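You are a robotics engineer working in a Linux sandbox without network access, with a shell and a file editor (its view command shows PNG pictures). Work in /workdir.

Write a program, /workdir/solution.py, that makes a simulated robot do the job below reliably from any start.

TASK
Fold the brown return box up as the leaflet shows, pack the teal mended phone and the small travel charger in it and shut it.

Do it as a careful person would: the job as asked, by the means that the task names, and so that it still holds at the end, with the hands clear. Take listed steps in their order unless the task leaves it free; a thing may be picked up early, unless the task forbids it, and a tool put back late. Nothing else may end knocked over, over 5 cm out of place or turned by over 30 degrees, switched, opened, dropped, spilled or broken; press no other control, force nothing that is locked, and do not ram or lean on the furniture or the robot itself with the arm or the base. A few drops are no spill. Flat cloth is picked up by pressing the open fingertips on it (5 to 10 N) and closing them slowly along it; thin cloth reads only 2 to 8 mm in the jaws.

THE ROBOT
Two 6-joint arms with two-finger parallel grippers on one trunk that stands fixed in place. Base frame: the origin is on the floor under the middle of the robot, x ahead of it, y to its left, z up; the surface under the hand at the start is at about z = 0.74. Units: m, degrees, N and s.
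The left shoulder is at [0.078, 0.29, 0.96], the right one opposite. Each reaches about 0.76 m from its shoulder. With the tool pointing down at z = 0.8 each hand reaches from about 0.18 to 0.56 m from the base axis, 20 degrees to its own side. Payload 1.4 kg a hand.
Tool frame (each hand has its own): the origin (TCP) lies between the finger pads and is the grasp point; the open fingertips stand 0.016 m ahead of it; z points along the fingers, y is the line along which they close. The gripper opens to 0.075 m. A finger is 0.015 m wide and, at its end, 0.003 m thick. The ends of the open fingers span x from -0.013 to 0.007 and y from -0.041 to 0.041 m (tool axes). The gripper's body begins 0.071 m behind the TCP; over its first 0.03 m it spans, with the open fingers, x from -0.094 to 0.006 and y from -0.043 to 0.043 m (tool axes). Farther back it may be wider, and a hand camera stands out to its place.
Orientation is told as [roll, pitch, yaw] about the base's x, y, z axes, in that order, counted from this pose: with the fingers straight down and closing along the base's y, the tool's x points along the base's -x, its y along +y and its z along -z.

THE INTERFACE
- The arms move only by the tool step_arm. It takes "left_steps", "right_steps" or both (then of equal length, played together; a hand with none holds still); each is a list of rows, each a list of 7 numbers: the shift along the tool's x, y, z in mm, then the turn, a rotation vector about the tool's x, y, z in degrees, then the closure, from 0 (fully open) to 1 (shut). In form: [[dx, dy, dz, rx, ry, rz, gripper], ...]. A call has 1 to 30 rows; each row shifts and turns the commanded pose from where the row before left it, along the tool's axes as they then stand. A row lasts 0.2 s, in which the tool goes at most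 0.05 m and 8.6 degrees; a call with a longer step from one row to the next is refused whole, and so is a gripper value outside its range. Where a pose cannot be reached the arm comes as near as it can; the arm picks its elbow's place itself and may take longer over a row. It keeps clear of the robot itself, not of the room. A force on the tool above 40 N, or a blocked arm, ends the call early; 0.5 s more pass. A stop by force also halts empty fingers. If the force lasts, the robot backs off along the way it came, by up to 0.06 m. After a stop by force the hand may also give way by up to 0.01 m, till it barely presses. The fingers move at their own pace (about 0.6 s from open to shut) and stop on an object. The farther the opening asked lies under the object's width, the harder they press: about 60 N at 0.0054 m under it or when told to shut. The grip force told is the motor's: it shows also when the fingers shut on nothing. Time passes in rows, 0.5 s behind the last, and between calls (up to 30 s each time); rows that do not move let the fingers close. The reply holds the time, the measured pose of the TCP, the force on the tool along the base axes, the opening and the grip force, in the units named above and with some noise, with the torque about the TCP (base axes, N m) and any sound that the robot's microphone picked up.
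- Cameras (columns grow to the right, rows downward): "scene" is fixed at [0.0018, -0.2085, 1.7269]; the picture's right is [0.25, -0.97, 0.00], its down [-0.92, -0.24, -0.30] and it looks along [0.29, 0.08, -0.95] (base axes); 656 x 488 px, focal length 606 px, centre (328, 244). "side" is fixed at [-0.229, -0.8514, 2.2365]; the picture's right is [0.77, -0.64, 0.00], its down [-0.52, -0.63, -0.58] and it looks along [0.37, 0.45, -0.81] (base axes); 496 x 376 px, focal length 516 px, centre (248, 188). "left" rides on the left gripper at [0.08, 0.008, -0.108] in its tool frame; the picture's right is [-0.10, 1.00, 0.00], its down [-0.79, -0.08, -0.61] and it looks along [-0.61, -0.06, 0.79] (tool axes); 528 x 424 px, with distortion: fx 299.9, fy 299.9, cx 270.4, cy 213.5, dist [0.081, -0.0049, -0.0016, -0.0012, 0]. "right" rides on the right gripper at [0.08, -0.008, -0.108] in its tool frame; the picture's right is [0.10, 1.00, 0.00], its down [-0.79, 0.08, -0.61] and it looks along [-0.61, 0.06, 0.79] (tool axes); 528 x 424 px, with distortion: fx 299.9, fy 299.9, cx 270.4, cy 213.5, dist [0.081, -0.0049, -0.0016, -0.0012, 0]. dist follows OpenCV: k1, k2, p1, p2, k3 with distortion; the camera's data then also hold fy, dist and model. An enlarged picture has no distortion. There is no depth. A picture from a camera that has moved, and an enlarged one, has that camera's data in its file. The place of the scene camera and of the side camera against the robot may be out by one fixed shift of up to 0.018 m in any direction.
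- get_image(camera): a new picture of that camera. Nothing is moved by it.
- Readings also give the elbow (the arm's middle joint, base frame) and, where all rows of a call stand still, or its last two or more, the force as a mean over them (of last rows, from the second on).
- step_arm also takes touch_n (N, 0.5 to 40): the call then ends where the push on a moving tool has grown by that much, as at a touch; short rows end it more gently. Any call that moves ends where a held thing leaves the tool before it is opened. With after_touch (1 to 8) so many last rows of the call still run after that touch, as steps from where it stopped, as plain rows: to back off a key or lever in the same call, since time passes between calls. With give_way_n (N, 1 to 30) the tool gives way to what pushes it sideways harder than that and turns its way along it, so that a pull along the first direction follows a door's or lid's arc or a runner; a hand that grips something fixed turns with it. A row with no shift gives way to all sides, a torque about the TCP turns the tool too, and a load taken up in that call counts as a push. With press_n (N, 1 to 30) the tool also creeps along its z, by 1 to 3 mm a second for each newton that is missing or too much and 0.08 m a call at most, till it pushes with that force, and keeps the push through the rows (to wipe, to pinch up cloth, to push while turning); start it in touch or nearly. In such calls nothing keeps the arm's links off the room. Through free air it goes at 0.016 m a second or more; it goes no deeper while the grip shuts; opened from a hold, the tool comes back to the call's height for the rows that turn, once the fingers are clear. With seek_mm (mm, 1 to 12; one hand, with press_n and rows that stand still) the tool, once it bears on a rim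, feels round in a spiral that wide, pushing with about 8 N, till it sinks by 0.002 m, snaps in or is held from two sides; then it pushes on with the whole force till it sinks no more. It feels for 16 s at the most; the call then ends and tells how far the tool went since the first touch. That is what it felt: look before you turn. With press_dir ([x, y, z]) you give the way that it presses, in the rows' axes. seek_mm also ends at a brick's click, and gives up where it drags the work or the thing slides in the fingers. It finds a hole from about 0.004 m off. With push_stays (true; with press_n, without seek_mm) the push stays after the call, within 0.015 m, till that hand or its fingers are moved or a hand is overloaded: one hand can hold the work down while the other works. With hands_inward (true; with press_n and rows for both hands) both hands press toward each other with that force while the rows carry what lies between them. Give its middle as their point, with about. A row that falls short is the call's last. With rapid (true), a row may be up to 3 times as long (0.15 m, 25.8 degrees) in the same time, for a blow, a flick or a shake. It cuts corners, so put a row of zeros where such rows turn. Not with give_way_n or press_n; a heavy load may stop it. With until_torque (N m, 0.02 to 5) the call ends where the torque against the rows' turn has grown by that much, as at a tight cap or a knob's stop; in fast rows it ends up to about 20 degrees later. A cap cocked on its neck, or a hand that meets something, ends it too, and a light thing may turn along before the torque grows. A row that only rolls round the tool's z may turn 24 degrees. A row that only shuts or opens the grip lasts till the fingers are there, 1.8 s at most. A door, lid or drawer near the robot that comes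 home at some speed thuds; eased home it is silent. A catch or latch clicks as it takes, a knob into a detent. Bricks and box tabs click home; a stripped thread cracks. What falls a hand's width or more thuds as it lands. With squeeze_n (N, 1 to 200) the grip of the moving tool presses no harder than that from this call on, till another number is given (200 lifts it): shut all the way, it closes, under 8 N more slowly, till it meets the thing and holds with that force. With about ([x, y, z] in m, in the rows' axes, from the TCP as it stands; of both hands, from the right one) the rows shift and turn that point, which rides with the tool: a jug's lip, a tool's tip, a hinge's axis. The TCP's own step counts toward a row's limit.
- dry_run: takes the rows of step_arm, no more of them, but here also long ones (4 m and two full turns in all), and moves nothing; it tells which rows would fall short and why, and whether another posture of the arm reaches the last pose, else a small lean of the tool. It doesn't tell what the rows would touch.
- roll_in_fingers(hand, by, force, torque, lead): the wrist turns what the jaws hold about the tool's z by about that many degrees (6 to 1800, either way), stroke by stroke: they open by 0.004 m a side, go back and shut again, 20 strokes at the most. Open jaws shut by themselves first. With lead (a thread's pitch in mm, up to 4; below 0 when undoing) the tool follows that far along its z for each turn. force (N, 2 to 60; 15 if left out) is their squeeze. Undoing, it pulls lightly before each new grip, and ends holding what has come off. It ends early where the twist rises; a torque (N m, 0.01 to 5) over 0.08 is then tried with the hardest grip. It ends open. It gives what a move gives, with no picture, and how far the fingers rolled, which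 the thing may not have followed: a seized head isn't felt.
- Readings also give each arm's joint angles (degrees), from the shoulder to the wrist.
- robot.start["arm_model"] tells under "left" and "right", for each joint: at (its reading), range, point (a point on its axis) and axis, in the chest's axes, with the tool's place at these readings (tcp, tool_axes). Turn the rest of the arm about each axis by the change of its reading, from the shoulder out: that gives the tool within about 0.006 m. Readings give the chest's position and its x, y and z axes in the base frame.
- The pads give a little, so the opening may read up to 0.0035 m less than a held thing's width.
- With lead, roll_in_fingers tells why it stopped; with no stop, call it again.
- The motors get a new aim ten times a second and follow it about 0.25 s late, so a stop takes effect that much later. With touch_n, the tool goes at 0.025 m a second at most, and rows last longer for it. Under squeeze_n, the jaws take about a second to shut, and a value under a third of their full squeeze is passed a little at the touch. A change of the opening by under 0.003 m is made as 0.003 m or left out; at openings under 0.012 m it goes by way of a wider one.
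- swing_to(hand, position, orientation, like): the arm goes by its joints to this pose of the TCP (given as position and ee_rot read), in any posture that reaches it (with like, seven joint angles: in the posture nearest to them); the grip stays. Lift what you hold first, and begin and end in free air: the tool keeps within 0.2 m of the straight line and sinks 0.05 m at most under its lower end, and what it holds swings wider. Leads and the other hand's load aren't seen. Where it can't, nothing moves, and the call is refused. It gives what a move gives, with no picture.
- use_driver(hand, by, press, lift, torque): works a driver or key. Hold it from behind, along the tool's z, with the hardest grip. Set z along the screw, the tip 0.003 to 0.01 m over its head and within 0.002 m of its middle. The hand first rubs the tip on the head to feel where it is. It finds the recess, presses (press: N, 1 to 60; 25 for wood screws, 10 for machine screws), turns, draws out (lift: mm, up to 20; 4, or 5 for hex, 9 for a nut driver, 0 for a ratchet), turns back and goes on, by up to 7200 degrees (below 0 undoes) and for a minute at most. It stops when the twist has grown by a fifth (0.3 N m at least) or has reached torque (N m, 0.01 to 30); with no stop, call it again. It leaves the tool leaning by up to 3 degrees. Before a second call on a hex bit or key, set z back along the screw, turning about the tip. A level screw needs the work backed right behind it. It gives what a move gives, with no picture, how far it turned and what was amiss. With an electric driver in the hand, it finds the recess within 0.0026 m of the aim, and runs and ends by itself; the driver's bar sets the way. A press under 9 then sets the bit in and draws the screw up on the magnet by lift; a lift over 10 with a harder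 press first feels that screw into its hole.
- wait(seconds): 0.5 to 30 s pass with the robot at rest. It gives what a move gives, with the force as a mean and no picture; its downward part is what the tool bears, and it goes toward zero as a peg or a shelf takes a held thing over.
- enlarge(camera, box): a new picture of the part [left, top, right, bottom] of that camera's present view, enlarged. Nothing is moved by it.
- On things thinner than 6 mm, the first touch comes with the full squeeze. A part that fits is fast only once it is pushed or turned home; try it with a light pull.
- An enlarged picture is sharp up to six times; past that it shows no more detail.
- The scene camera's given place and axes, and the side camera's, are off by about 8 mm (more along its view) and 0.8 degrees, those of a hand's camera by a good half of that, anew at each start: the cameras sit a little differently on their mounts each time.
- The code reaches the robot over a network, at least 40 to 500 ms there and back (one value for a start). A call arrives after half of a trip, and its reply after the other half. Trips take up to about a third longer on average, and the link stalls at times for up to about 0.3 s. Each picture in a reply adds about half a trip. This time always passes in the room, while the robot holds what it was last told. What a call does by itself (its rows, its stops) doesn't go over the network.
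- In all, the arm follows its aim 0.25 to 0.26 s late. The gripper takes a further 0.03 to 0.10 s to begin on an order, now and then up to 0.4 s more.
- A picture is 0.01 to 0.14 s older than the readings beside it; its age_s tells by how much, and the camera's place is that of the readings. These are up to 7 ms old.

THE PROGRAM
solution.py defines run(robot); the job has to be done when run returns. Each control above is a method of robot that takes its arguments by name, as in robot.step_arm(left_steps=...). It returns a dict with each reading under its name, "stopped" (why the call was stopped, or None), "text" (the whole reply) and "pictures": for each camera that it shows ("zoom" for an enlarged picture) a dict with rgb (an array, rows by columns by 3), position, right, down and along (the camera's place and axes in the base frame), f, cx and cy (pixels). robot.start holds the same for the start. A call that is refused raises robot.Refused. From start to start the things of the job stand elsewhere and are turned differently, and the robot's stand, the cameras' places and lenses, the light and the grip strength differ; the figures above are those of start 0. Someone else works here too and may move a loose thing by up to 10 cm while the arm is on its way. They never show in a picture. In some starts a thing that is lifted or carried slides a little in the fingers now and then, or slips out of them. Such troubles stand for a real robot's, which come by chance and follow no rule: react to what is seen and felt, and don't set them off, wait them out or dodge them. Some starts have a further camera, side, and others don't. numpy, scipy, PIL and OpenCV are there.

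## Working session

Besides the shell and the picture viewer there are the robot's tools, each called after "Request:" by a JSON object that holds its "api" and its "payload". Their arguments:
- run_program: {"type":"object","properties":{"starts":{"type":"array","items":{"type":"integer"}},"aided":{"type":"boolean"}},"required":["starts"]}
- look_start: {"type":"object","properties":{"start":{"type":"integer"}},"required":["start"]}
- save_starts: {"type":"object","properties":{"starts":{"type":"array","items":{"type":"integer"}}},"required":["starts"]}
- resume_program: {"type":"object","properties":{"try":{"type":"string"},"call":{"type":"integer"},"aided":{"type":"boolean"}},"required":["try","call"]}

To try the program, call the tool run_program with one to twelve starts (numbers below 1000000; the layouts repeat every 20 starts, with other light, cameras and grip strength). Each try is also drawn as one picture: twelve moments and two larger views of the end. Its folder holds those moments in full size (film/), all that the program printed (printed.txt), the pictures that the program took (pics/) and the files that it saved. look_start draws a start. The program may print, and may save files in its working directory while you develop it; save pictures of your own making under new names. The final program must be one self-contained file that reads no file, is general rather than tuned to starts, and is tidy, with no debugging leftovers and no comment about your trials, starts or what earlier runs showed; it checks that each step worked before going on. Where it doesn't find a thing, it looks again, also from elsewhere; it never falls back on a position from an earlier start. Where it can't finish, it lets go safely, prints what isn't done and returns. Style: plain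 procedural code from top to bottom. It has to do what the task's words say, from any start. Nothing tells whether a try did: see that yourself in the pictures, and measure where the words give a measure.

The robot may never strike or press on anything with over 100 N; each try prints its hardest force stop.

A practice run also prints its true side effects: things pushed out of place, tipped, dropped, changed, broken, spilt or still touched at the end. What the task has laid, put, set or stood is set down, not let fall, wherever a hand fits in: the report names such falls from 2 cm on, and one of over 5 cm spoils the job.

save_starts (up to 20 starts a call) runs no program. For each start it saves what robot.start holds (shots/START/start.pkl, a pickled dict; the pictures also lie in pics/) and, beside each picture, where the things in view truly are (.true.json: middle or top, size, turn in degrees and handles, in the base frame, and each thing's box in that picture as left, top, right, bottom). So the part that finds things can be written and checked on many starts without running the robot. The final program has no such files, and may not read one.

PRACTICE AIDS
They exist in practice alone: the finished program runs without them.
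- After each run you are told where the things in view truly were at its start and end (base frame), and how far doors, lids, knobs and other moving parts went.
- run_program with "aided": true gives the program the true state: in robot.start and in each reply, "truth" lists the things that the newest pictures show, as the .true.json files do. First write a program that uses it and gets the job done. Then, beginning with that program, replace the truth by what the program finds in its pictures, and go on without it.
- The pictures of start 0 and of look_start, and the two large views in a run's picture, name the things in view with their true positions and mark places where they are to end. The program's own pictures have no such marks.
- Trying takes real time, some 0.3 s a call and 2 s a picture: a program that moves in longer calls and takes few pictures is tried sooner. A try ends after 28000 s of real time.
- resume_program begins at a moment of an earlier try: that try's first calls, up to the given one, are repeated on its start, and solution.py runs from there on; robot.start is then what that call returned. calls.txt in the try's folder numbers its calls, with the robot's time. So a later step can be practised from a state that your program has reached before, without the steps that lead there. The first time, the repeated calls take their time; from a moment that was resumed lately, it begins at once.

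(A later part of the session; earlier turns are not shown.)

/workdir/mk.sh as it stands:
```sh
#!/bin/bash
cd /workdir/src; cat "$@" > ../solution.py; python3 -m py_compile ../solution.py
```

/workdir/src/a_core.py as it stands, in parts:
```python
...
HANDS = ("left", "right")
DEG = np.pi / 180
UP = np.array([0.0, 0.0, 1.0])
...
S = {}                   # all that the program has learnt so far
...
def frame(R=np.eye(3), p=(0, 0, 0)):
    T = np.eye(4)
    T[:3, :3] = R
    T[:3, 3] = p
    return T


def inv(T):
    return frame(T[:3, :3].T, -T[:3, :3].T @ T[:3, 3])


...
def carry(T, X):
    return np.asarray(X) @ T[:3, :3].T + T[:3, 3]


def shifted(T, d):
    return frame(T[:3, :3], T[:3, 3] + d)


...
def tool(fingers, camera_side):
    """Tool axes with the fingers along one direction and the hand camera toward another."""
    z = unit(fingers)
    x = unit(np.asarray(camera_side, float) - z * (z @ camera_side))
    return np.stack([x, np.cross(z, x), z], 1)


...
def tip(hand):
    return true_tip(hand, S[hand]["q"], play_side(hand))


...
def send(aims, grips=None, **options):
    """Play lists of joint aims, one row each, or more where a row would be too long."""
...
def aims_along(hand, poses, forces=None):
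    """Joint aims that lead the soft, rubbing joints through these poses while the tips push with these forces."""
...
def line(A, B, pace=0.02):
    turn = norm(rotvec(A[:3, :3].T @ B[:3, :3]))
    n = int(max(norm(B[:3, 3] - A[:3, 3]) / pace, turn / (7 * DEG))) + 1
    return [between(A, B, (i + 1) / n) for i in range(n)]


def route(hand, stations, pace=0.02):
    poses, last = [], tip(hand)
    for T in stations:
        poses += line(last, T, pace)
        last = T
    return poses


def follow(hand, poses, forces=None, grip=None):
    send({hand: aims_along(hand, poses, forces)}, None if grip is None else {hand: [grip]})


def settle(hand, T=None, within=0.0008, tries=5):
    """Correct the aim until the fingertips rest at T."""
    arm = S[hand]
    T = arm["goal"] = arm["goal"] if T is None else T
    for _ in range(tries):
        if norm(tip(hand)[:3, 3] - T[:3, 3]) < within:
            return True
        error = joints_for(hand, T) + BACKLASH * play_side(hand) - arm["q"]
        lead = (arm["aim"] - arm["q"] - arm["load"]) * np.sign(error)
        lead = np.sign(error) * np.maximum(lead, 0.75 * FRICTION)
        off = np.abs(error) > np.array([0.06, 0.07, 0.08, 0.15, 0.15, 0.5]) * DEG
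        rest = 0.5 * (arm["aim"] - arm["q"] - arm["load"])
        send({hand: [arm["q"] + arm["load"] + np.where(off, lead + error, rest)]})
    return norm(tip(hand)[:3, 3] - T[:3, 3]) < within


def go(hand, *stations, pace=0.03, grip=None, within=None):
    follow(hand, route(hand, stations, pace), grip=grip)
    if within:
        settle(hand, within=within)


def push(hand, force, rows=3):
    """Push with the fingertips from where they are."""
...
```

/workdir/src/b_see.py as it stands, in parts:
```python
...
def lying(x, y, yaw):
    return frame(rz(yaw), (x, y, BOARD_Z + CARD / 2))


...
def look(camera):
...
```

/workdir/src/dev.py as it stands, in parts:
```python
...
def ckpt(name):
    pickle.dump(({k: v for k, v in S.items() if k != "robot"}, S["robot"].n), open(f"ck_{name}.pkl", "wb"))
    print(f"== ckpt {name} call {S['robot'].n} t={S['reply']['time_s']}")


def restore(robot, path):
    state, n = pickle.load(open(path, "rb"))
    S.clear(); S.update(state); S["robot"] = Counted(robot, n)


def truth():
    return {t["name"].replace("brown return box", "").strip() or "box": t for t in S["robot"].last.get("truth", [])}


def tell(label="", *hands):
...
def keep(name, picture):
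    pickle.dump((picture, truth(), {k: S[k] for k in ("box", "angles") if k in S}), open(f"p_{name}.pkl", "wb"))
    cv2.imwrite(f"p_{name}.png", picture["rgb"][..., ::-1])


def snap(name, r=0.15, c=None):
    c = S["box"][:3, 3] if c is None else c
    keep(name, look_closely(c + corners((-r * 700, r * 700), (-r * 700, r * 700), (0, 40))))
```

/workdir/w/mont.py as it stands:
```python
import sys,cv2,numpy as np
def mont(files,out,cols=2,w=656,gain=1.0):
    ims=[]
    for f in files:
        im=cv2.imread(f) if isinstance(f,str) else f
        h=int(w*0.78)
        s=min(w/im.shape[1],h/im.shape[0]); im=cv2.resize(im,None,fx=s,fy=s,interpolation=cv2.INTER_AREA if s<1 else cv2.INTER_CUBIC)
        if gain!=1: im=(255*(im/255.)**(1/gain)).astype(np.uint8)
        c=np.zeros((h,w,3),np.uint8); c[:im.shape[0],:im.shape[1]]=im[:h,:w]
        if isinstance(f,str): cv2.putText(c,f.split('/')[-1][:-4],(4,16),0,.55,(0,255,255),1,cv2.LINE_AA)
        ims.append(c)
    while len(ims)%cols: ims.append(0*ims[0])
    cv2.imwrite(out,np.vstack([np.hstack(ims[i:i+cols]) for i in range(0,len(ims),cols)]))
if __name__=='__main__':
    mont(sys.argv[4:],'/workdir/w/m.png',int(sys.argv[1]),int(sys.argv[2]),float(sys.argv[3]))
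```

View /workdir/start0/pics/000_scene.png

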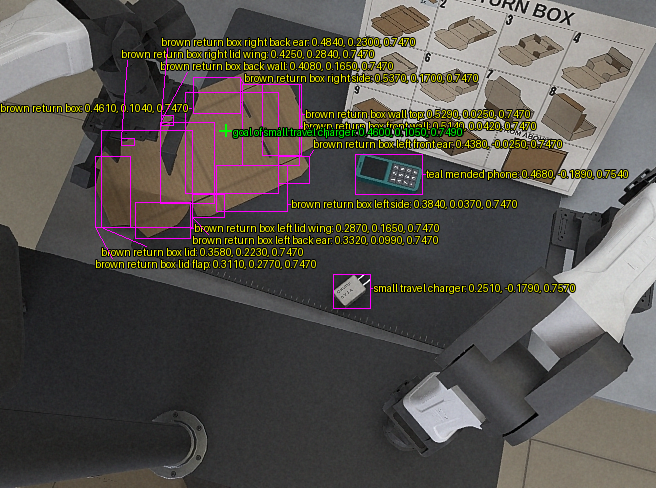

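```bash
cd /workdir; ls runs/007_start6 runs/006_start6 runs/006_start6/film; cat shots/6/pics/*scene*.true.json | head -c 5000; ls shots/6 shots/6/pics
```

```text
runs/006_start6:
calls.txt
ck_cal.pkl
film
film.png
pics
printed.txt
solution.py

runs/006_start6/film:
00_0s.png
01_9s.png
02_29s.png
03_41s.png
04_54s.png
05_71s.png
06_83s.png
07_103s.png
08_118s.png
09_132s.png
10_155s.png
11_167s.png

runs/007_start6:
calls.txt
film
film.png
printed.txt
solution.py
{"time_s": 0.0, "things": [{"name": "brown return box", "centre": [0.405, 0.143, 0.747], "size": [0.163, 0.123, 0.003], "yaw": -92.0, "tilt": 0, "foot_top_z": [0.746, 0.749], "box": [221, 213, 299, 273]}, {"name": "teal mended phone", "centre": [0.484, -0.181, 0.754], "size": [0.112, 0.046, 0.017], "yaw": -107.0, "tilt": 0, "foot_top_z": [0.746, 0.763], "box": [372, 176, 424, 204]}, {"name": "brown return box inside", "top": [0.407, 0.143, 0.749], "size": [0.136, 0.086], "yaw": -92.0}, {"name": "small travel charger", "centre": [0.29, -0.237, 0.757], "size": [0.062, 0.032, 0.023], "yaw": 96.0, "tilt": 0, "foot_top_z": [0.746, 0.769], "box": [425, 258, 457, 278]}, {"name": "brown return box left front ear", "centre": [0.327, 0.247, 0.747], "handles": [[0.308, 0.24, 0.747]], "moves": "turns", "axis": [0.04, 1.0, 0.0], "pivot": [0.351, 0.247, 0.747], "now": -0.0, "shut_open": [90.0, 0.0], "box": [206, 271, 222, 295]}, {"name": "brown return box left side", "centre": [0.409, 0.244, 0.747], "moves": "turns", "axis": [1.0, -0.04, 0.0], "pivot": [0.408, 0.225, 0.747], "now": -0.0, "shut_open": [90.0, 0.0], "box": [203, 220, 223, 273]}, {"name": "brown return box inner wall", "centre": [0.278, 0.148, 0.747], "handles": [[0.267, 0.149, 0.747]], "moves": "turns", "axis": [0.04, 1.0, 0.0], "pivot": [0.298, 0.147, 0.747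], "now": 0.0, "shut_open": [90.0, 0.0], "box": [225, 286, 299, 311]}, {"name": "brown return box left back ear", "centre": [0.489, 0.241, 0.747], "handles": [[0.505, 0.232, 0.747]], "moves": "turns", "axis": [-0.04, -1.0, 0.0], "pivot": [0.467, 0.242, 0.747], "now": 0.0, "shut_open": [90.0, 0.0], "box": [204, 201, 220, 222]}, {"name": "brown return box wall top", "centre": [0.301, 0.147, 0.747], "moves": "turns", "axis": [0.04, 1.0, 0.0], "pivot": [0.304, 0.147, 0.747], "now": 0.0, "shut_open": [90.0, 0.0], "box": [225, 283, 299, 293]}, {"name": "brown return box front wall", "centre": [0.324, 0.146, 0.747], "moves": "turns", "axis": [0.04, 1.0, 0.0], "pivot": [0.343, 0.146, 0.747], "now": -0.0, "shut_open": [90.0, 0.0], "box": [222, 266, 300, 291]}]}shots/6:
pics
start.pkl

shots/6/pics:
000_left.json
000_left.png
000_left.true.json
000_right.json
000_right.png
000_right.true.json
000_scene.json
000_scene.png
000_scene.true.json
000_side.json
000_side.png
000_side.true.json
```

```bash
cd /workdir; python3 - <<'EOF'
import re
s=open('src/a_core.py').read()
s=s.replace('''def follow(hand, poses, forces=None, grip=None):
    send({hand: aims_along(hand, poses, forces)}, None if grip is None else {hand: [grip]})
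''','''def follow(hand, poses, forces=None, grip=None, rest=0):
    aims = aims_along(hand, poses, forces)
    send({hand: aims + aims[-1:] * rest}, None if grip is None else {hand: [grip]})
''')
s=s.replace('def settle(hand, T=None, within=0.0008, tries=5):','def settle(hand, T=None, within=0.0012, tries=3):')
s=s.replace('''    follow(hand, route(hand, stations, pace), grip=grip)
    if within:''','''    follow(hand, route(hand, stations, pace), grip=grip, rest=3 if within else 0)
    if within:''')
open('src/a_core.py','w').write(s)
EOF
cat > src/x.py <<'EOF'


def at(p, fingers, side):
    return S["box"] @ frame(tool(fingers, side), np.array(p) / 1000)


def inbox(v):
    return S["box"][:3, :3] @ np.array(v, float)


def run(robot):
    restore(robot, "/workdir/runs/006_start6/ck_cal.pkl")
    L, R = HANDS
    go(L, at((-35, 0, 60), (.35, 0, -1), (0, -1, 0)), grip=0.2)
    go(L, at((-35, 0, 6), (.0, 0, -1), (0, -1, 0)), within=.002)
    go(L, at((-35, 0, 0), (.0, 0, -1), (0, -1, 0)))
    push(L, -UP * 8)
    snap("hold"); tell("hold", L)
    f = (-.36, 0, -1)
    go(R, at((130, 0, 60), f, (0, -1, 0)), grip=1)
    go(R, at((129, 0, 5), f, (0, -1, 0)), within=.0012)
    tell("above", R)
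    go(R, at((129, 0, -3), f, (0, -1, 0)), pace=.003)
    tell("down", R)
    follow(R, route(R, [at((122, 0, -2.5), f, (0, -1, 0))], .002))
    snap("touch"); tell("touch", R, L)
    ckpt("touch")
    for a in (0, 5, 10, 20, 30, 45):
        c, s = np.cos(a * DEG), np.sin(a * DEG)
        T = at((81.5 + 41.5 * c, 0, -1.5 + 41.5 * s), f, (0, -1, 0))
        ps = line(S[R]["goal"], T, .002)
        follow(R, ps, [inbox((-3 * c, 0, -3 * s))] * len(ps))
        snap(f"a{a}"); tell(f"a{a}", R)
    go(R, at((135, 0, 40), f, (0, -1, 0)))
    snap("free"); tell("free", R)
    ckpt("free")
EOF
./mk.sh a_core.py b_see.py dev.py e_cal.py x.py
```

```text
(no output)
```

Request:
{"api": "resume_program", "payload": {"try": "006_start6", "call": 34, "aided": true}}

```text
start 6: the program ran to its end; ended at 92 s after 30 calls; force stops 0; side effects: return box is still touched; picture: runs/008_start6/film.png
truly, at the start (base frame, m): brown return box middle [0.405, 0.143, 0.747], turned -92.0 degrees; teal mended phone middle [0.484, -0.181, 0.754], turned -107.0 degrees; brown return box inside top [0.407, 0.143, 0.749], turned -92.0 degrees; small travel charger middle [0.29, -0.237, 0.757], turned 96.0 degrees; brown return box left front ear middle [0.327, 0.247, 0.747], turned to -0.0 degrees (shut 90.0, open 0.0); brown return box left side middle [0.409, 0.244, 0.747], turned to -0.0 degrees (shut 90.0, open 0.0); brown return box inner wall middle [0.278, 0.148, 0.747], turned to 0.0 degrees (shut 90.0, open 0.0); brown return box left back ear middle [0.489, 0.241, 0.747], turned to 0.0 degrees (shut 90.0, open 0.0); brown return box wall top middle [0.301, 0.147, 0.747], turned to 0.0 degrees (shut 90.0, open 0.0); brown return box front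 wall middle [0.324, 0.146, 0.747], turned to -0.0 degrees (shut 90.0, open 0.0)
truly, at the end (base frame, m): brown return box middle [0.405, 0.143, 0.747], turned -92.0 degrees; teal mended phone middle [0.484, -0.181, 0.754], turned -107.0 degrees; brown return box inside top [0.407, 0.143, 0.749], turned -92.0 degrees; small travel charger middle [0.29, -0.237, 0.757], turned 96.0 degrees; brown return box left side middle [0.409, 0.244, 0.747], turned to -0.0 degrees (shut 90.0, open 0.0); brown return box right side middle [0.401, 0.042, 0.747], turned to 0.0 degrees (shut 90.0, open 0.0); brown return box front wall middle [0.324, 0.147, 0.747], turned to 0.0 degrees (shut 90.0, open 0.0); brown return box back wall middle [0.486, 0.14, 0.747], turned to 0.0 degrees (shut 90.0, open 0.0); brown return box left back ear middle [0.49, 0.241, 0.747], turned to -0.0 degrees (shut 90.0, open 0.0); brown return box left front ear middle [0.327, 0.247, 0.747], turned to -0.0 degrees (shut 90.0, open 0.0); brown return box right front ear middle [0.319, 0.046, 0.747], turned to 0.0 degrees (shut 90.0, open 0.0); brown return box right back ear middle [0.481, 0.039, 0.747], turned to 0.0 degrees (shut 90.0, open 0.0); brown return box wall top middle [0.301, 0.148, 0.747], turned to -0.0 degrees (shut 90.0, open 0.0); brown return box inner wall middle [0.279, 0.148, 0.747], turned to -0.0 degrees (shut 90.0, open 0.0); black work board middle [0.486, -0.125, 0.743], turned -88.0 degrees; brown return box lid middle [0.562, 0.137, 0.747], turned to -0.0 degrees (shut 90.0, open 0.0)
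truly, parts that move: brown return box left front ear turns from 90 (shut) to 0 (open) degrees: -0 at the start, -0 to -0 on the way, -0 at the end; brown return box left side turns from 90 (shut) to 0 (open) degrees: -0 at the start, -0 to -0 on the way, -0 at the end; brown return box inner wall turns from 90 (shut) to 0 (open) degrees: 0 at the start, 0 to 0 on the way, -0 at the end; brown return box left back ear turns from 90 (shut) to 0 (open) degrees: 0 at the start, 0 to 0 on the way, -0 at the end; brown return box wall top turns from 90 (shut) to 0 (open) degrees: 0 at the start, 0 to 0 on the way, -0 at the end; brown return box front wall turns from 90 (shut) to 0 (open) degrees: -0 at the start, -0 to -0 on the way, 0 at the end; brown return box back wall turns from 90 (shut) to 0 (open) degrees: 0 at the start, 0 to 0 on the way, 0 at the end; brown return box right side turns from 90 (shut) to 0 (open) degrees: 0 at the start, 0 to 0 on the way, 0 at the end
hold ltip [-37.3  -1.6  -0.8] F [ 1.9 -0.8 13. ] box [0.405, 0.143, 0.747] -92.0 tilt 0 |  
above rtip [129.7  -0.2   4.4] F [-0.5  0.2 -2. ] box [0.405, 0.143, 0.747] -92.0 tilt 0 |  
down rtip [128.    1.8  -3. ] F [-3.1  0.   1.3] box [0.405, 0.143, 0.747] -92.0 tilt 0 |  
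touch rtip [121.9  -0.8  -1.8] F [-3.4 -2.4  0.5] ltip [-36.7  -1.2  -0.8] F [ 1.2 -0.1 12.5] box [0.405, 0.143, 0.747] -92.0 tilt 0 |  
== ckpt touch call 50 t=81.5
a0 rtip [118.1   1.3  -1. ] F [2.8 0.2 0.3] box [0.405, 0.143, 0.747] -92.0 tilt 0 |  
a5 rtip [116.3   1.5   0.5] F [ 0.9  1.  -1.3] box [0.405, 0.143, 0.747] -92.0 tilt 0 |  
a10 rtip [113.9   5.8   3.9] F [ 0.1 -0.2 -1.4] box [0.405, 0.143, 0.747] -92.0 tilt 0 |  
a20 rtip [112.1   3.6  10.4] F [ 0.6 -0.4 -1.5] box [0.405, 0.143, 0.747] -92.0 tilt 0 |  
a30 rtip [108.8  -1.4  13.5] F [ 0.3  0.  -2.2] box [0.405, 0.143, 0.747] -92.0 tilt 0 |  
a45 rtip [104.   -2.9  20.8] F [-0.5  0.3 -0.9] box [0.405, 0.143, 0.747] -92.0 tilt 0 |  
free rtip [137.3   0.2  35.8] F [2.8 1.4 1.1] box [0.405, 0.143, 0.747] -92.0 tilt 0 |  
== ckpt free call 64 t=91.9
```

```bash
cd /workdir; python3 w/mont.py 2 656 0.8 runs/008_start6/p_hold.png runs/008_start6/p_touch.png runs/008_start6/p_a0.png runs/008_start6/p_a10.png
```

```text
(no output)
```

View /workdir/w/m.png

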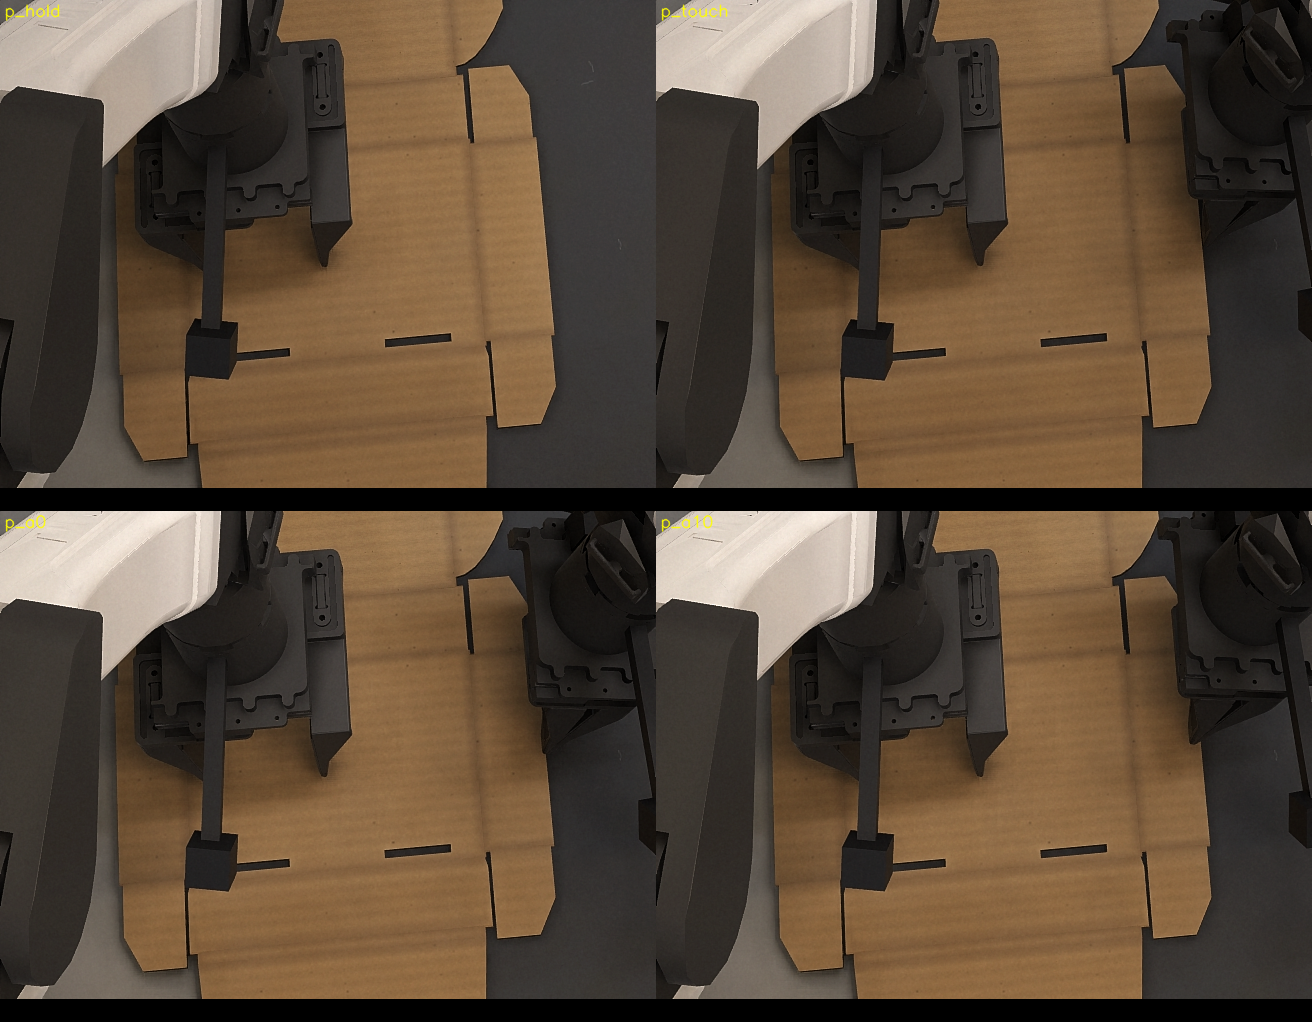

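```bash
cd /workdir; cat > src/x.py <<'EOF'


def at(p, fingers, side):
    return S["box"] @ frame(tool(fingers, side), np.array(p) / 1000)


def inbox(v):
    return S["box"][:3, :3] @ np.array(v, float)


def run(robot):
    restore(robot, "/workdir/runs/008_start6/ck_touch.pkl")
    L, R = HANDS
    f = (-.36, 0, -1)
    go(R, at((130, 0, 5), f, (0, -1, 0)), within=.0012)
    for z in (0, -3, -6, -9, -12):
        follow(R, line(S[R]["goal"], at((130, 0, z), f, (0, -1, 0)), .002))
        tell(f"z{z}", R)
    keep("rdown", look(R))
    z0 = carry(inv(S["box"]), tip(R)[:3, 3])[2] * 1000
    for u in (127, 124, 121, 118, 115, 112):
        follow(R, line(S[R]["goal"], at((u, 0, z0 - 2), f, (0, -1, 0)), .002))
        tell(f"u{u}", R)
    keep("rtouch", look(R))
    snap("touch"); tell("touch", R, L)
    ckpt("touch")
    u0 = carry(inv(S["box"]), tip(R)[:3, 3])[0] * 1000
    for a in (0, 5, 10, 20, 30, 45):
        c, s = np.cos(a * DEG), np.sin(a * DEG)
        T = at((u0 - 41.5 + 41.5 * c, 0, z0 + 41.5 * s), f, (0, -1, 0))
        ps = line(S[R]["goal"], T, .002)
        follow(R, ps, [inbox((-3 * c, 0, -3 * s))] * len(ps))
        keep(f"a{a}", look(R)); tell(f"a{a}", R)
    go(R, at((135, 0, 40), f, (0, -1, 0)))
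    snap("free"); tell("free", R)
    ckpt("free")
EOF
./mk.sh a_core.py b_see.py dev.py e_cal.py x.py
```

```text
(no output)
```

Request:
{"api": "resume_program", "payload": {"try": "008_start6", "call": 50, "aided": true}}

```text
start 6: the program ran to its end; ended at 110 s after 32 calls; force stops 0; side effects: return box is still touched; picture: runs/009_start6/film.png
truly, at the start (base frame, m): brown return box middle [0.405, 0.143, 0.747], turned -92.0 degrees; teal mended phone middle [0.484, -0.181, 0.754], turned -107.0 degrees; brown return box inside top [0.407, 0.143, 0.749], turned -92.0 degrees; small travel charger middle [0.29, -0.237, 0.757], turned 96.0 degrees; brown return box left front ear middle [0.327, 0.247, 0.747], turned to -0.0 degrees (shut 90.0, open 0.0); brown return box left side middle [0.409, 0.244, 0.747], turned to -0.0 degrees (shut 90.0, open 0.0); brown return box inner wall middle [0.278, 0.148, 0.747], turned to 0.0 degrees (shut 90.0, open 0.0); brown return box left back ear middle [0.489, 0.241, 0.747], turned to 0.0 degrees (shut 90.0, open 0.0); brown return box wall top middle [0.301, 0.147, 0.747], turned to 0.0 degrees (shut 90.0, open 0.0); brown return box front wall middle [0.324, 0.146, 0.747], turned to -0.0 degrees (shut 90.0, open 0.0)
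truly, at the end (base frame, m): brown return box middle [0.405, 0.144, 0.747], turned -93.0 degrees; teal mended phone middle [0.484, -0.181, 0.754], turned -107.0 degrees; brown return box inside top [0.407, 0.144, 0.749], turned -93.0 degrees; small travel charger middle [0.29, -0.237, 0.757], turned 96.0 degrees; brown return box left side middle [0.41, 0.245, 0.747], turned to -0.0 degrees (shut 90.0, open 0.0); brown return box right side middle [0.401, 0.043, 0.747], turned to -0.0 degrees (shut 90.0, open 0.0); brown return box front wall middle [0.324, 0.148, 0.747], turned to 0.0 degrees (shut 90.0, open 0.0); brown return box back wall middle [0.486, 0.141, 0.747], turned to 0.0 degrees (shut 90.0, open 0.0); brown return box left back ear middle [0.49, 0.242, 0.747], turned to -0.0 degrees (shut 90.0, open 0.0); brown return box left front ear middle [0.327, 0.249, 0.747], turned to -0.0 degrees (shut 90.0, open 0.0); brown return box right front ear middle [0.318, 0.047, 0.747], turned to 0.0 degrees (shut 90.0, open 0.0); brown return box right back ear middle [0.481, 0.04, 0.747], turned to 0.0 degrees (shut 90.0, open 0.0); brown return box wall top middle [0.301, 0.149, 0.747], turned to -0.0 degrees (shut 90.0, open 0.0); brown return box inner wall middle [0.279, 0.15, 0.747], turned to -0.0 degrees (shut 90.0, open 0.0); black work board middle [0.486, -0.125, 0.743], turned -88.0 degrees; brown return box lid middle [0.562, 0.137, 0.747], turned to -0.0 degrees (shut 90.0, open 0.0)
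truly, parts that move: brown return box left front ear turns from 90 (shut) to 0 (open) degrees: -0 at the start, -0 to -0 on the way, -0 at the end; brown return box left side turns from 90 (shut) to 0 (open) degrees: -0 at the start, -0 to -0 on the way, -0 at the end; brown return box inner wall turns from 90 (shut) to 0 (open) degrees: 0 at the start, 0 to 0 on the way, -0 at the end; brown return box left back ear turns from 90 (shut) to 0 (open) degrees: 0 at the start, 0 to 0 on the way, -0 at the end; brown return box wall top turns from 90 (shut) to 0 (open) degrees: 0 at the start, 0 to 0 on the way, -0 at the end; brown return box front wall turns from 90 (shut) to 0 (open) degrees: -0 at the start, -0 to -0 on the way, 0 at the end; brown return box back wall turns from 90 (shut) to 0 (open) degrees: 0 at the start, 0 to 0 on the way, 0 at the end; brown return box right side turns from 90 (shut) to 0 (open) degrees: 0 at the start, 0 to 0 on the way, -0 at the end
z0 rtip [129.5  -0.1   1. ] F [-0.1  0.1  0.2] box [0.405, 0.143, 0.747] -92.0 tilt 0 |  
z-3 rtip [129.2   1.7  -1.9] F [-0.7 -0.2  1. ] box [0.405, 0.143, 0.747] -92.0 tilt 0 |  
z-6 rtip [128.9   1.   -3.2] F [-1.1 -2.1  0.6] box [0.405, 0.143, 0.747] -92.0 tilt 0 |  
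z-9 rtip [128.    2.5  -3.1] F [1.2 0.5 4.8] box [0.405, 0.143, 0.747] -92.0 tilt 0 |  
z-12 rtip [128.2   2.8  -3.5] F [-0.3 -2.4  8.7] box [0.405, 0.143, 0.747] -92.0 tilt 0 |  
u127 rtip [126.5   1.9  -1.3] F [-1.2 -1.6  0.1] box [0.405, 0.143, 0.747] -92.0 tilt 0 |  
u124 rtip [125.    0.4  -3.5] F [-4.2 -2.4  0.6] box [0.405, 0.143, 0.747] -92.0 tilt 0 |  
u121 rtip [122.8   1.5  -3.3] F [-2.5 -3.2  3.5] box [0.405, 0.143, 0.747] -92.0 tilt 0 |  
u118 rtip [120.8   0.2  -3.4] F [-2.1 -3.7  3.1] box [0.405, 0.143, 0.747] -92.0 tilt 0 |  
u115 rtip [120.4   0.2  -3.3] F [-3.4 -3.9  2.9] box [0.405, 0.143, 0.747] -92.0 tilt 0 |  
u112 rtip [120.2   0.4  -3.5] F [-2.7 -4.8  1.1] box [0.405, 0.144, 0.747] -92.0 tilt 0 |  
touch rtip [120.2   0.4  -3.5] F [-2.7 -4.8  1.1] ltip [-37.2  -0.7  -0.9] F [ 0.5 -0.4 12.5] box [0.405, 0.144, 0.747] -92.0 tilt 0 |  
== ckpt touch call 68 t=98.2
a0 rtip [119.4   0.8  -3.3] F [ 2.  -0.4  0.1] box [0.405, 0.144, 0.747] -92.0 tilt 0 |  
a5 rtip [119.4   1.2  -3.3] F [ 1.6 -0.5 -2. ] box [0.405, 0.144, 0.747] -93.0 tilt 0 |  
a10 rtip [119.2   0.8  -1.5] F [ 0.3 -0.2 -1.6] box [0.405, 0.144, 0.747] -93.0 tilt 0 |  
a20 rtip [109.8   1.9   7.1] F [ 0.4 -0.6 -2.4] box [0.405, 0.144, 0.747] -93.0 tilt 0 |  
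a30 rtip [106.   -0.4  11.8] F [-0.5  0.  -1.4] box [0.405, 0.144, 0.747] -93.0 tilt 0 |  
a45 rtip [102.9  -2.6  18.1] F [ 0.6 -0.2  0.3] box [0.405, 0.144, 0.747] -93.0 tilt 0 |  
free rtip [139.7   1.3  35.3] F [ 2.4  0.6 -1.9] box [0.405, 0.144, 0.747] -93.0 tilt 0 |  
== ckpt free call 82 t=109.3
```

```bash
cd /workdir; python3 w/mont.py 2 656 0.7 runs/009_start6/p_rdown.png runs/009_start6/p_rtouch.png runs/009_start6/p_a10.png runs/009_start6/p_a20.png
```

```text
(no output)
```

View /workdir/w/m.png

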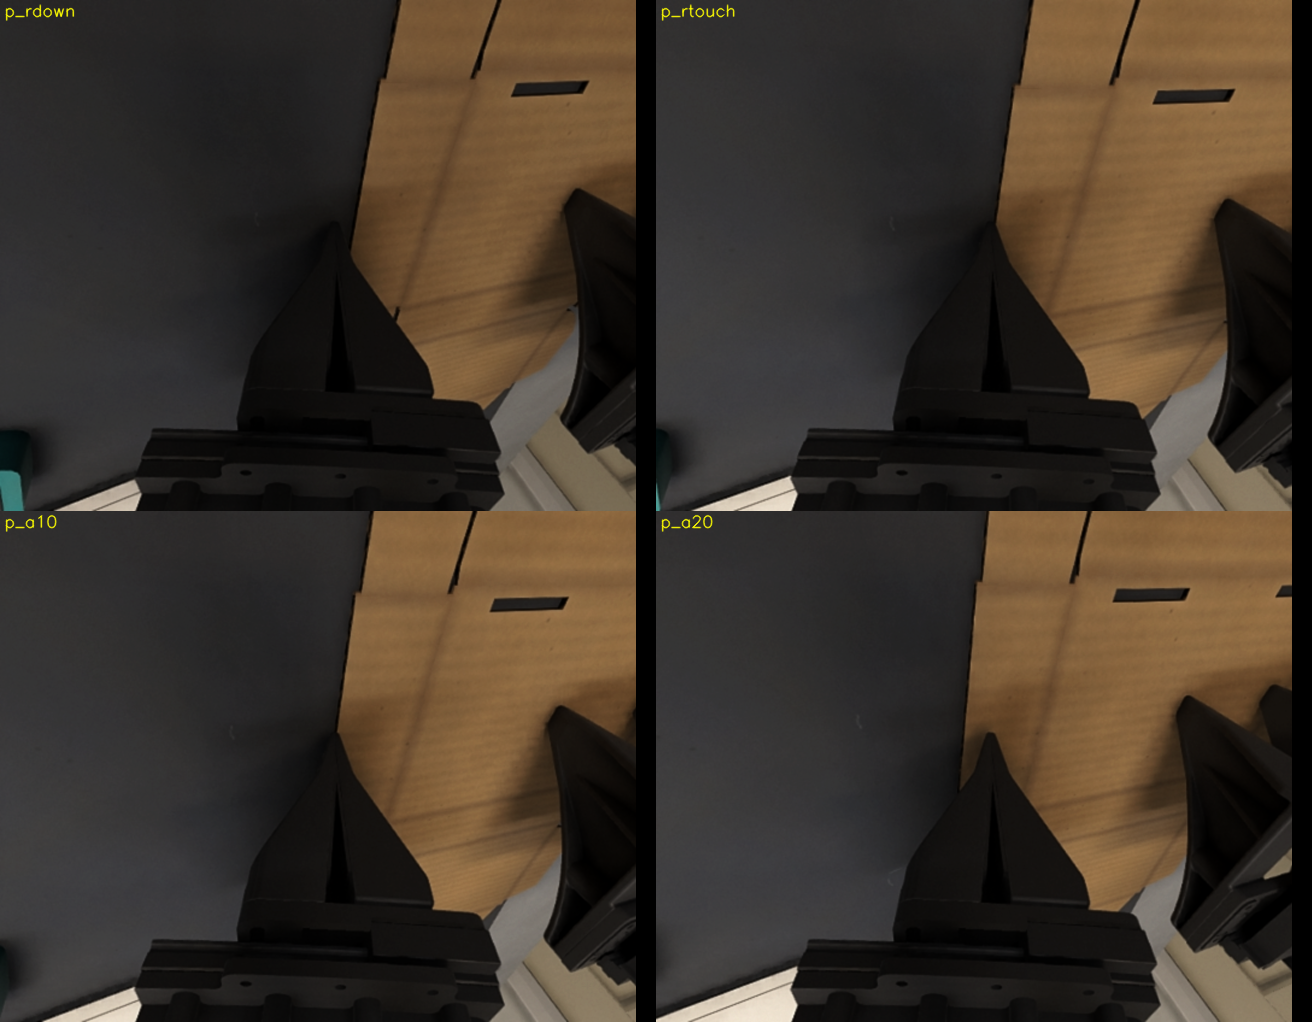

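```bash
cd /workdir; cat > src/x.py <<'EOF'


def at(p, fingers, side):
    return S["box"] @ frame(tool(fingers, side), np.array(p) / 1000)


def inbox(v):
    return S["box"][:3, :3] @ np.array(v, float)


def run(robot):
    restore(robot, "/workdir/runs/006_start6/ck_cal.pkl")
    L, R = HANDS
    go(R, at((35, 0, 60), (-.2, 0, -1), (0, -1, 0)), grip=0.2)
    go(R, at((35, 0, 6), (.0, 0, -1), (0, -1, 0)), within=.002)
    go(R, at((35, 0, -3), (.0, 0, -1), (0, -1, 0)))
    push(R, -UP * 10)
    tell("hold", R)
    f, c = (1, 0, -1), (0, -1, 0)
    go(L, at((-132, 0, 60), f, c), grip=1)
    go(L, at((-130, 0, 2), f, c), within=.0012)
    follow(L, line(S[L]["goal"], at((-130, 0, -12), f, c), .002)); tell("down", L)
    follow(L, line(S[L]["goal"], at((-116, 0, -11), f, c), .002)); keep("under", look(L)); tell("under", L)
    ckpt("under")
    def arc(a, r=33):
        return at((-81.5 - r * np.cos(a * DEG) - 3.5 * np.sin(a * DEG), 0, r * np.sin(a * DEG) - 3.5 * np.cos(a * DEG)), f, c)
    a0 = 0
    for a1 in (20, 45, 70, 90, 110, 130):
        follow(L, route(L, [arc(a) for a in np.arange(a0, a1 + 1, 5)], .004), rest=2)
        keep(f"a{a1}", look(L)); tell(f"a{a1}", L)
        if a1 in (45, 90, 110, 130):
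            follow(L, route(L, [arc(a) for a in np.arange(a1, max(a1 - 66, -1), -5)], .004), rest=2)
            look(L); tell(f"  back", L)
            a0 = max(a1 - 65, 0)
        else:
            a0 = a1
    S["robot"].wait(seconds=20); look(L); tell("waited")
    ckpt("free")
EOF
./mk.sh a_core.py b_see.py dev.py e_cal.py x.py
```

```text
(no output)
```

Request:
{"api": "resume_program", "payload": {"try": "006_start6", "call": 34, "aided": true}}

```text
start 6: the program ran to its end; ended at 146 s after 37 calls; force stops 0; side effects: return box is still touched; return box right side is still touched; picture: runs/010_start6/film.png
truly, at the start (base frame, m): brown return box middle [0.405, 0.143, 0.747], turned -92.0 degrees; teal mended phone middle [0.484, -0.181, 0.754], turned -107.0 degrees; brown return box inside top [0.407, 0.143, 0.749], turned -92.0 degrees; small travel charger middle [0.29, -0.237, 0.757], turned 96.0 degrees; brown return box left front ear middle [0.327, 0.247, 0.747], turned to -0.0 degrees (shut 90.0, open 0.0); brown return box left side middle [0.409, 0.244, 0.747], turned to -0.0 degrees (shut 90.0, open 0.0); brown return box inner wall middle [0.278, 0.148, 0.747], turned to 0.0 degrees (shut 90.0, open 0.0); brown return box left back ear middle [0.489, 0.241, 0.747], turned to 0.0 degrees (shut 90.0, open 0.0); brown return box wall top middle [0.301, 0.147, 0.747], turned to 0.0 degrees (shut 90.0, open 0.0); brown return box front wall middle [0.324, 0.146, 0.747], turned to -0.0 degrees (shut 90.0, open 0.0)
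truly, at the end (base frame, m): brown return box middle [0.407, 0.14, 0.747], turned -93.0 degrees; teal mended phone middle [0.484, -0.181, 0.754], turned -107.0 degrees; brown return box inside top [0.408, 0.14, 0.749], turned -93.0 degrees; small travel charger middle [0.29, -0.237, 0.757], turned 96.0 degrees; brown return box left side middle [0.412, 0.233, 0.763], turned to 53.7 degrees (shut 90.0, open 0.0); brown return box right side middle [0.401, 0.039, 0.747], turned to -0.0 degrees (shut 90.0, open 0.0); brown return box right front ear middle [0.319, 0.044, 0.747], turned to 0.0 degrees (shut 90.0, open 0.0); brown return box front wall middle [0.325, 0.145, 0.747], turned to 0.0 degrees (shut 90.0, open 0.0); brown return box left front ear middle [0.329, 0.238, 0.763], turned to -0.0 degrees (shut 90.0, open 0.0); brown return box left back ear middle [0.492, 0.229, 0.763], turned to -0.0 degrees (shut 90.0, open 0.0); brown return box wall top middle [0.303, 0.146, 0.747], turned to -0.0 degrees (shut 90.0, open 0.0); brown return box right back ear middle [0.482, 0.035, 0.747], turned to 0.0 degrees (shut 90.0, open 0.0); brown return box inner wall middle [0.28, 0.147, 0.747], turned to -0.0 degrees (shut 90.0, open 0.0); brown return box back wall middle [0.488, 0.136, 0.747], turned to 0.0 degrees (shut 90.0, open 0.0); brown return box left lid wing middle [0.571, 0.223, 0.747], turned to -0.0 degrees (shut 90.0, open 0.0); brown return box right lid wing middle [0.561, 0.04, 0.747], turned to 0.0 degrees (shut 90.0, open 0.0)
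truly, parts that move: brown return box left front ear turns from 90 (shut) to 0 (open) degrees: -0 at the start, -0 to -0 on the way, -0 at the end; brown return box left side turns from 90 (shut) to 0 (open) degrees: -0 at the start, -0 to 102.6 on the way, 53.7 at the end; brown return box inner wall turns from 90 (shut) to 0 (open) degrees: 0 at the start, 0 to 0 on the way, -0 at the end; brown return box left back ear turns from 90 (shut) to 0 (open) degrees: 0 at the start, 0 to 0 on the way, -0 at the end; brown return box wall top turns from 90 (shut) to 0 (open) degrees: 0 at the start, 0 to 0 on the way, -0 at the end; brown return box front wall turns from 90 (shut) to 0 (open) degrees: -0 at the start, -0 to -0 on the way, 0 at the end; brown return box right side turns from 90 (shut) to 0 (open) degrees: 0 at the start, 0 to 0.2 on the way, -0 at the end; brown return box right front ear turns from 90 (shut) to 0 (open) degrees: -0 at the start, -0 to -0 on the way, 0 at the end
hold rtip [ 62.7 -25.4  -1.4] F [-0.7  0.4 16.9] box [0.405, 0.143, 0.747] -92.0 tilt 0 |  
down ltip [-128.9   -2.7   -6.9] F [-1.7 -0.2  3.5] box [0.405, 0.143, 0.747] -92.0 tilt 0 |  
under ltip [-122.7   -0.7   -7.1] F [2.4 3.4 0.3] box [0.405, 0.143, 0.747] -92.0 tilt 0 |  
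== ckpt under call 49 t=83.5
a20 ltip [-117.9   -0.5   -1.7] F [ 1.9  1.8 -3.7] box [0.405, 0.143, 0.747] -92.0 tilt 0 | left side 7 
a45 ltip [-116.5   -0.6    6.1] F [ 3.4  3.8 -5. ] box [0.405, 0.143, 0.748] -92.0 tilt 0 | left side 17 
  back ltip [-120.5   -0.2   -6.5] F [-1.9  0.1  1.7] box [0.405, 0.143, 0.747] -92.0 tilt 0 | left side 5 
a70 ltip [-111.7   -0.2   14.7] F [ 2.1  5.4 -4.1] box [0.405, 0.143, 0.748] -92.0 tilt 0 | left side 32 
a90 ltip [-101.7    0.2   25.1] F [2.  6.8 0.8] box [0.405, 0.142, 0.747] -93.0 tilt 0 | left side 54 
  back ltip [-117.8   -0.7    7.1] F [-2.2 -1.3  1.5] box [0.405, 0.142, 0.747] -93.0 tilt 0 | left side 27 
a110 ltip [-88.3  -0.7  22.5] F [ 1.4  6.  -1.3] box [0.406, 0.141, 0.747] -93.0 tilt 0 | left side 73 
  back ltip [-112.3   -2.9   17.5] F [-2.  -1.5  0.5] box [0.406, 0.141, 0.747] -93.0 tilt 0 | left side 37 
a130 ltip [-75.1  -0.4  21. ] F [1.8 5.3 0.8] box [0.406, 0.141, 0.747] -93.0 tilt 0 | left side 103 
  back ltip [-102.6   -1.    26.1] F [-1.9 -0.8  0.7] box [0.406, 0.14, 0.747] -93.0 tilt 0 | left side 54 
waited box [0.407, 0.14, 0.747] -93.0 tilt 0 | left side 54 
== ckpt free call 71 t=125.2
```

```bash
cd /workdir; cat > src/x.py <<'EOF'


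def at(p, fingers, side):
    return S["box"] @ frame(tool(fingers, side), np.array(p) / 1000)


def inbox(v):
    return S["box"][:3, :3] @ np.array(v, float)


def run(robot):
    restore(robot, "/workdir/runs/010_start6/ck_free.pkl")
    L, R = HANDS
    f, c = (1, 0, -1), (0, -1, 0)
    def arc(a, r=35):
        return at((-79 - r * np.cos(a * DEG) - 3.5 * np.sin(a * DEG), 0, r * np.sin(a * DEG) - 3.5 * np.cos(a * DEG)), f, c)
    def nrm(a): return inbox((np.sin(a * DEG), 0, np.cos(a * DEG)))
    go(L, at((-130, 0, 15), f, c), pace=.005)
    look(L); tell("free", L)
    for a1 in (100, 120, 140, 160, 175):
        A = np.arange(30, a1 + 1, 5)
        follow(L, [arc(a) for a in A], [nrm(a) * 4 * min(1, (a - 30) / 40) for a in A], rest=4)
        look(L); tell(f"a{a1}", L)
        print("    lead", (S[L]["aim"] - S[L]["q"]) / DEG)
        follow(L, [arc(a, 37) for a in A[::-1]] + [at((-130, 0, 15), f, c)], rest=2)
        look(L); tell(f"  back", L)
    S["robot"].wait(seconds=30); look(L); tell("waited")
    ckpt("free")
EOF
./mk.sh a_core.py b_see.py dev.py e_cal.py x.py
```

```text
(no output)
```

Request:
{"api": "resume_program", "payload": {"try": "010_start6", "call": 71, "aided": true}}

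```text
start 6: the program ran to its end; ended at 242 s after 27 calls; force stops 0; side effects: return box is still touched; return box right side is still touched; picture: runs/011_start6/film.png
truly, at the start (base frame, m): brown return box middle [0.405, 0.143, 0.747], turned -92.0 degrees; teal mended phone middle [0.484, -0.181, 0.754], turned -107.0 degrees; brown return box inside top [0.407, 0.143, 0.749], turned -92.0 degrees; small travel charger middle [0.29, -0.237, 0.757], turned 96.0 degrees; brown return box left front ear middle [0.327, 0.247, 0.747], turned to -0.0 degrees (shut 90.0, open 0.0); brown return box left side middle [0.409, 0.244, 0.747], turned to -0.0 degrees (shut 90.0, open 0.0); brown return box inner wall middle [0.278, 0.148, 0.747], turned to 0.0 degrees (shut 90.0, open 0.0); brown return box left back ear middle [0.489, 0.241, 0.747], turned to 0.0 degrees (shut 90.0, open 0.0); brown return box wall top middle [0.301, 0.147, 0.747], turned to 0.0 degrees (shut 90.0, open 0.0); brown return box front wall middle [0.324, 0.146, 0.747], turned to -0.0 degrees (shut 90.0, open 0.0)
truly, at the end (base frame, m): brown return box middle [0.409, 0.139, 0.747], turned -94.0 degrees; teal mended phone middle [0.484, -0.181, 0.754], turned -107.0 degrees; brown return box inside top [0.41, 0.139, 0.749], turned -94.0 degrees; small travel charger middle [0.29, -0.237, 0.757], turned 96.0 degrees; brown return box right side middle [0.402, 0.038, 0.747], turned to -0.0 degrees (shut 90.0, open 0.0); brown return box left side middle [0.415, 0.23, 0.765], turned to 61.1 degrees (shut 90.0, open 0.0); brown return box right front ear middle [0.32, 0.044, 0.747], turned to 0.0 degrees (shut 90.0, open 0.0); brown return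 box front wall middle [0.328, 0.144, 0.747], turned to 0.0 degrees (shut 90.0, open 0.0); brown return box left front ear middle [0.333, 0.236, 0.764], turned to -1.2 degrees (shut 90.0, open 0.0); brown return box wall top middle [0.305, 0.146, 0.747], turned to -0.0 degrees (shut 90.0, open 0.0); brown return box left back ear middle [0.495, 0.225, 0.764], turned to -1.2 degrees (shut 90.0, open 0.0); brown return box right back ear middle [0.482, 0.033, 0.747], turned to 0.0 degrees (shut 90.0, open 0.0); brown return box inner wall middle [0.282, 0.147, 0.747], turned to -0.0 degrees (shut 90.0, open 0.0); brown return box back wall middle [0.49, 0.134, 0.747], turned to 0.0 degrees (shut 90.0, open 0.0); brown return box left lid wing middle [0.574, 0.22, 0.747], turned to -0.0 degrees (shut 90.0, open 0.0); brown return box right lid wing middle [0.562, 0.038, 0.747], turned to 0.0 degrees (shut 90.0, open 0.0)
truly, parts that move: brown return box left front ear turns from 90 (shut) to 0 (open) degrees: -0 at the start, -4.3 to -0 on the way, -1.2 at the end; brown return box left side turns from 90 (shut) to 0 (open) degrees: -0 at the start, -0 to 136.3 on the way, 61.1 at the end; brown return box inner wall turns from 90 (shut) to 0 (open) degrees: 0 at the start, 0 to 0 on the way, -0 at the end; brown return box left back ear turns from 90 (shut) to 0 (open) degrees: 0 at the start, -4.2 to 0 on the way, -1.2 at the end; brown return box wall top turns from 90 (shut) to 0 (open) degrees: 0 at the start, 0 to 0 on the way, -0 at the end; brown return box front wall turns from 90 (shut) to 0 (open) degrees: -0 at the start, -0 to -0 on the way, 0 at the end; brown return box right side turns from 90 (shut) to 0 (open) degrees: 0 at the start, 0 to 0.2 on the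 way, -0 at the end; brown return box right front ear turns from 90 (shut) to 0 (open) degrees: -0 at the start, -0 to -0 on the way, 0 at the end
free ltip [-131.5    0.3   15. ] F [-2.2 -2.   1.2] box [0.407, 0.14, 0.747] -93.0 tilt 0 | left side 54 
a100 ltip [-71.3  -2.9  34.4] F [ 2.5  4.4 -1.1] box [0.407, 0.14, 0.747] -93.0 tilt 0 | left side 104 
    lead [-1.  -1.4  0.8 -0.4  2.2 -0.9]
  back ltip [-133.7    1.    16.2] F [-2.1 -0.2  0.8] box [0.407, 0.14, 0.747] -93.0 tilt 0 | left side 56 
a120 ltip [-60.7  -3.9  29.9] F [2.  2.5 0.5] box [0.407, 0.14, 0.747] -93.0 tilt 0 | left side 122 
    lead [-1.  -1.1  0.6 -0.7  1.3 -0.2]
  back ltip [-132.5    0.2   15.4] F [-2.4 -0.8  1. ] box [0.407, 0.14, 0.747] -93.0 tilt 0 | left side 65 
a140 ltip [-47.4  -4.   21.5] F [0.  0.3 1.3] box [0.407, 0.14, 0.747] -93.0 tilt 0 | left side 67 
    lead [-0.5  1.2  0.5 -0.6 -0.8 -0.5]
  back ltip [-132.2   -0.5   16.3] F [-1.6 -1.5  1.3] box [0.407, 0.14, 0.747] -93.0 tilt 0 | left side 63 
a160 ltip [-40.3  -3.5  22. ] F [-0.5 -0.3  6. ] box [0.408, 0.14, 0.747] -93.0 tilt 0 | left side 136, left front ear -4, left back ear -4 
    lead [-0.4  2.6  0.5 -2.3 -2.9  0.3]
  back ltip [-133.1   -0.5   16.8] F [-2.4 -1.1  1.1] box [0.408, 0.14, 0.747] -93.0 tilt 0 | left side 67, left front ear -1, left back ear -1 
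a175 ltip [-44.1  -3.5   1.5] F [-0.1  2.1  3.5] box [0.408, 0.139, 0.747] -93.0 tilt 0 | left side 51, left front ear -1, left back ear -1 
    lead [-0.4  2.  -0.1 -0.5 -1.7  0.1]
  back ltip [-133.6    0.8   16. ] F [-2.1 -1.5  0.6] box [0.408, 0.139, 0.747] -94.0 tilt 0 | left side 61, left front ear -1, left back ear -1 
waited box [0.409, 0.139, 0.747] -94.0 tilt 0 | left side 61, left front ear -1, left back ear -1 
== ckpt free call 98 t=211.3
```

```bash
cd /workdir; cat >> src/dev.py <<'EOF'


def at(p, fingers, side):
    return S["box"] @ frame(tool(fingers, side), np.array(p) / 1000)


def inbox(v):
    return S["box"][:3, :3] @ np.array(v, float)


def cheat_box():
    """Follow the box by the truth (aided runs only)."""
    t = truth()
    if "box" in t:
        T = lying(*t["box"]["centre"][:2], t["box"]["yaw"] * DEG)
        if "gauge" not in S: S["gauge"] = S["box"] @ inv(T)
        S["box"] = S["gauge"] @ T
EOF
cat > src/x.py <<'EOF'


def run(robot):
    restore(robot, "/workdir/runs/011_start6/ck_free.pkl")
    L, R = HANDS
    S["gauge"] = S["box"] @ inv(lying(.405, .143, -92 * DEG))
    look(L); cheat_box()
    al = 66 * DEG
    e, n, v = np.array([-np.cos(al), 0, np.sin(al)]), np.array([np.sin(al), 0, np.cos(al)]), np.array([0, 1., 0])
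    H = np.array([-81.5, -58.1, 0])
    def w(b): return -v * np.cos(b * DEG) + n * np.sin(b * DEG)
    def pose(b, h=20, r=33, off=5): return at(H + h * e + r * w(b) + off * w(b - 90), -e, w(b * .7))
    go(L, shifted(tip(L), UP * .05), pose(-20, 60), pose(-20), pace=.01)
    for b0, b1 in ((-20, 60), (60, 100), (100, 130), (130, 160)):
        follow(L, [pose(b) for b in range(b0, b1 + 1, 6)], rest=2)
        keep(f"b{b1}", look(L)); tell(f"b{b1}", L)
    follow(L, [pose(b) for b in range(160, 30, -8)], rest=2)
    snap("back"); tell("back", L)
    ckpt("ear")
EOF
./mk.sh a_core.py b_see.py dev.py e_cal.py x.py
```

```text
(no output)
```

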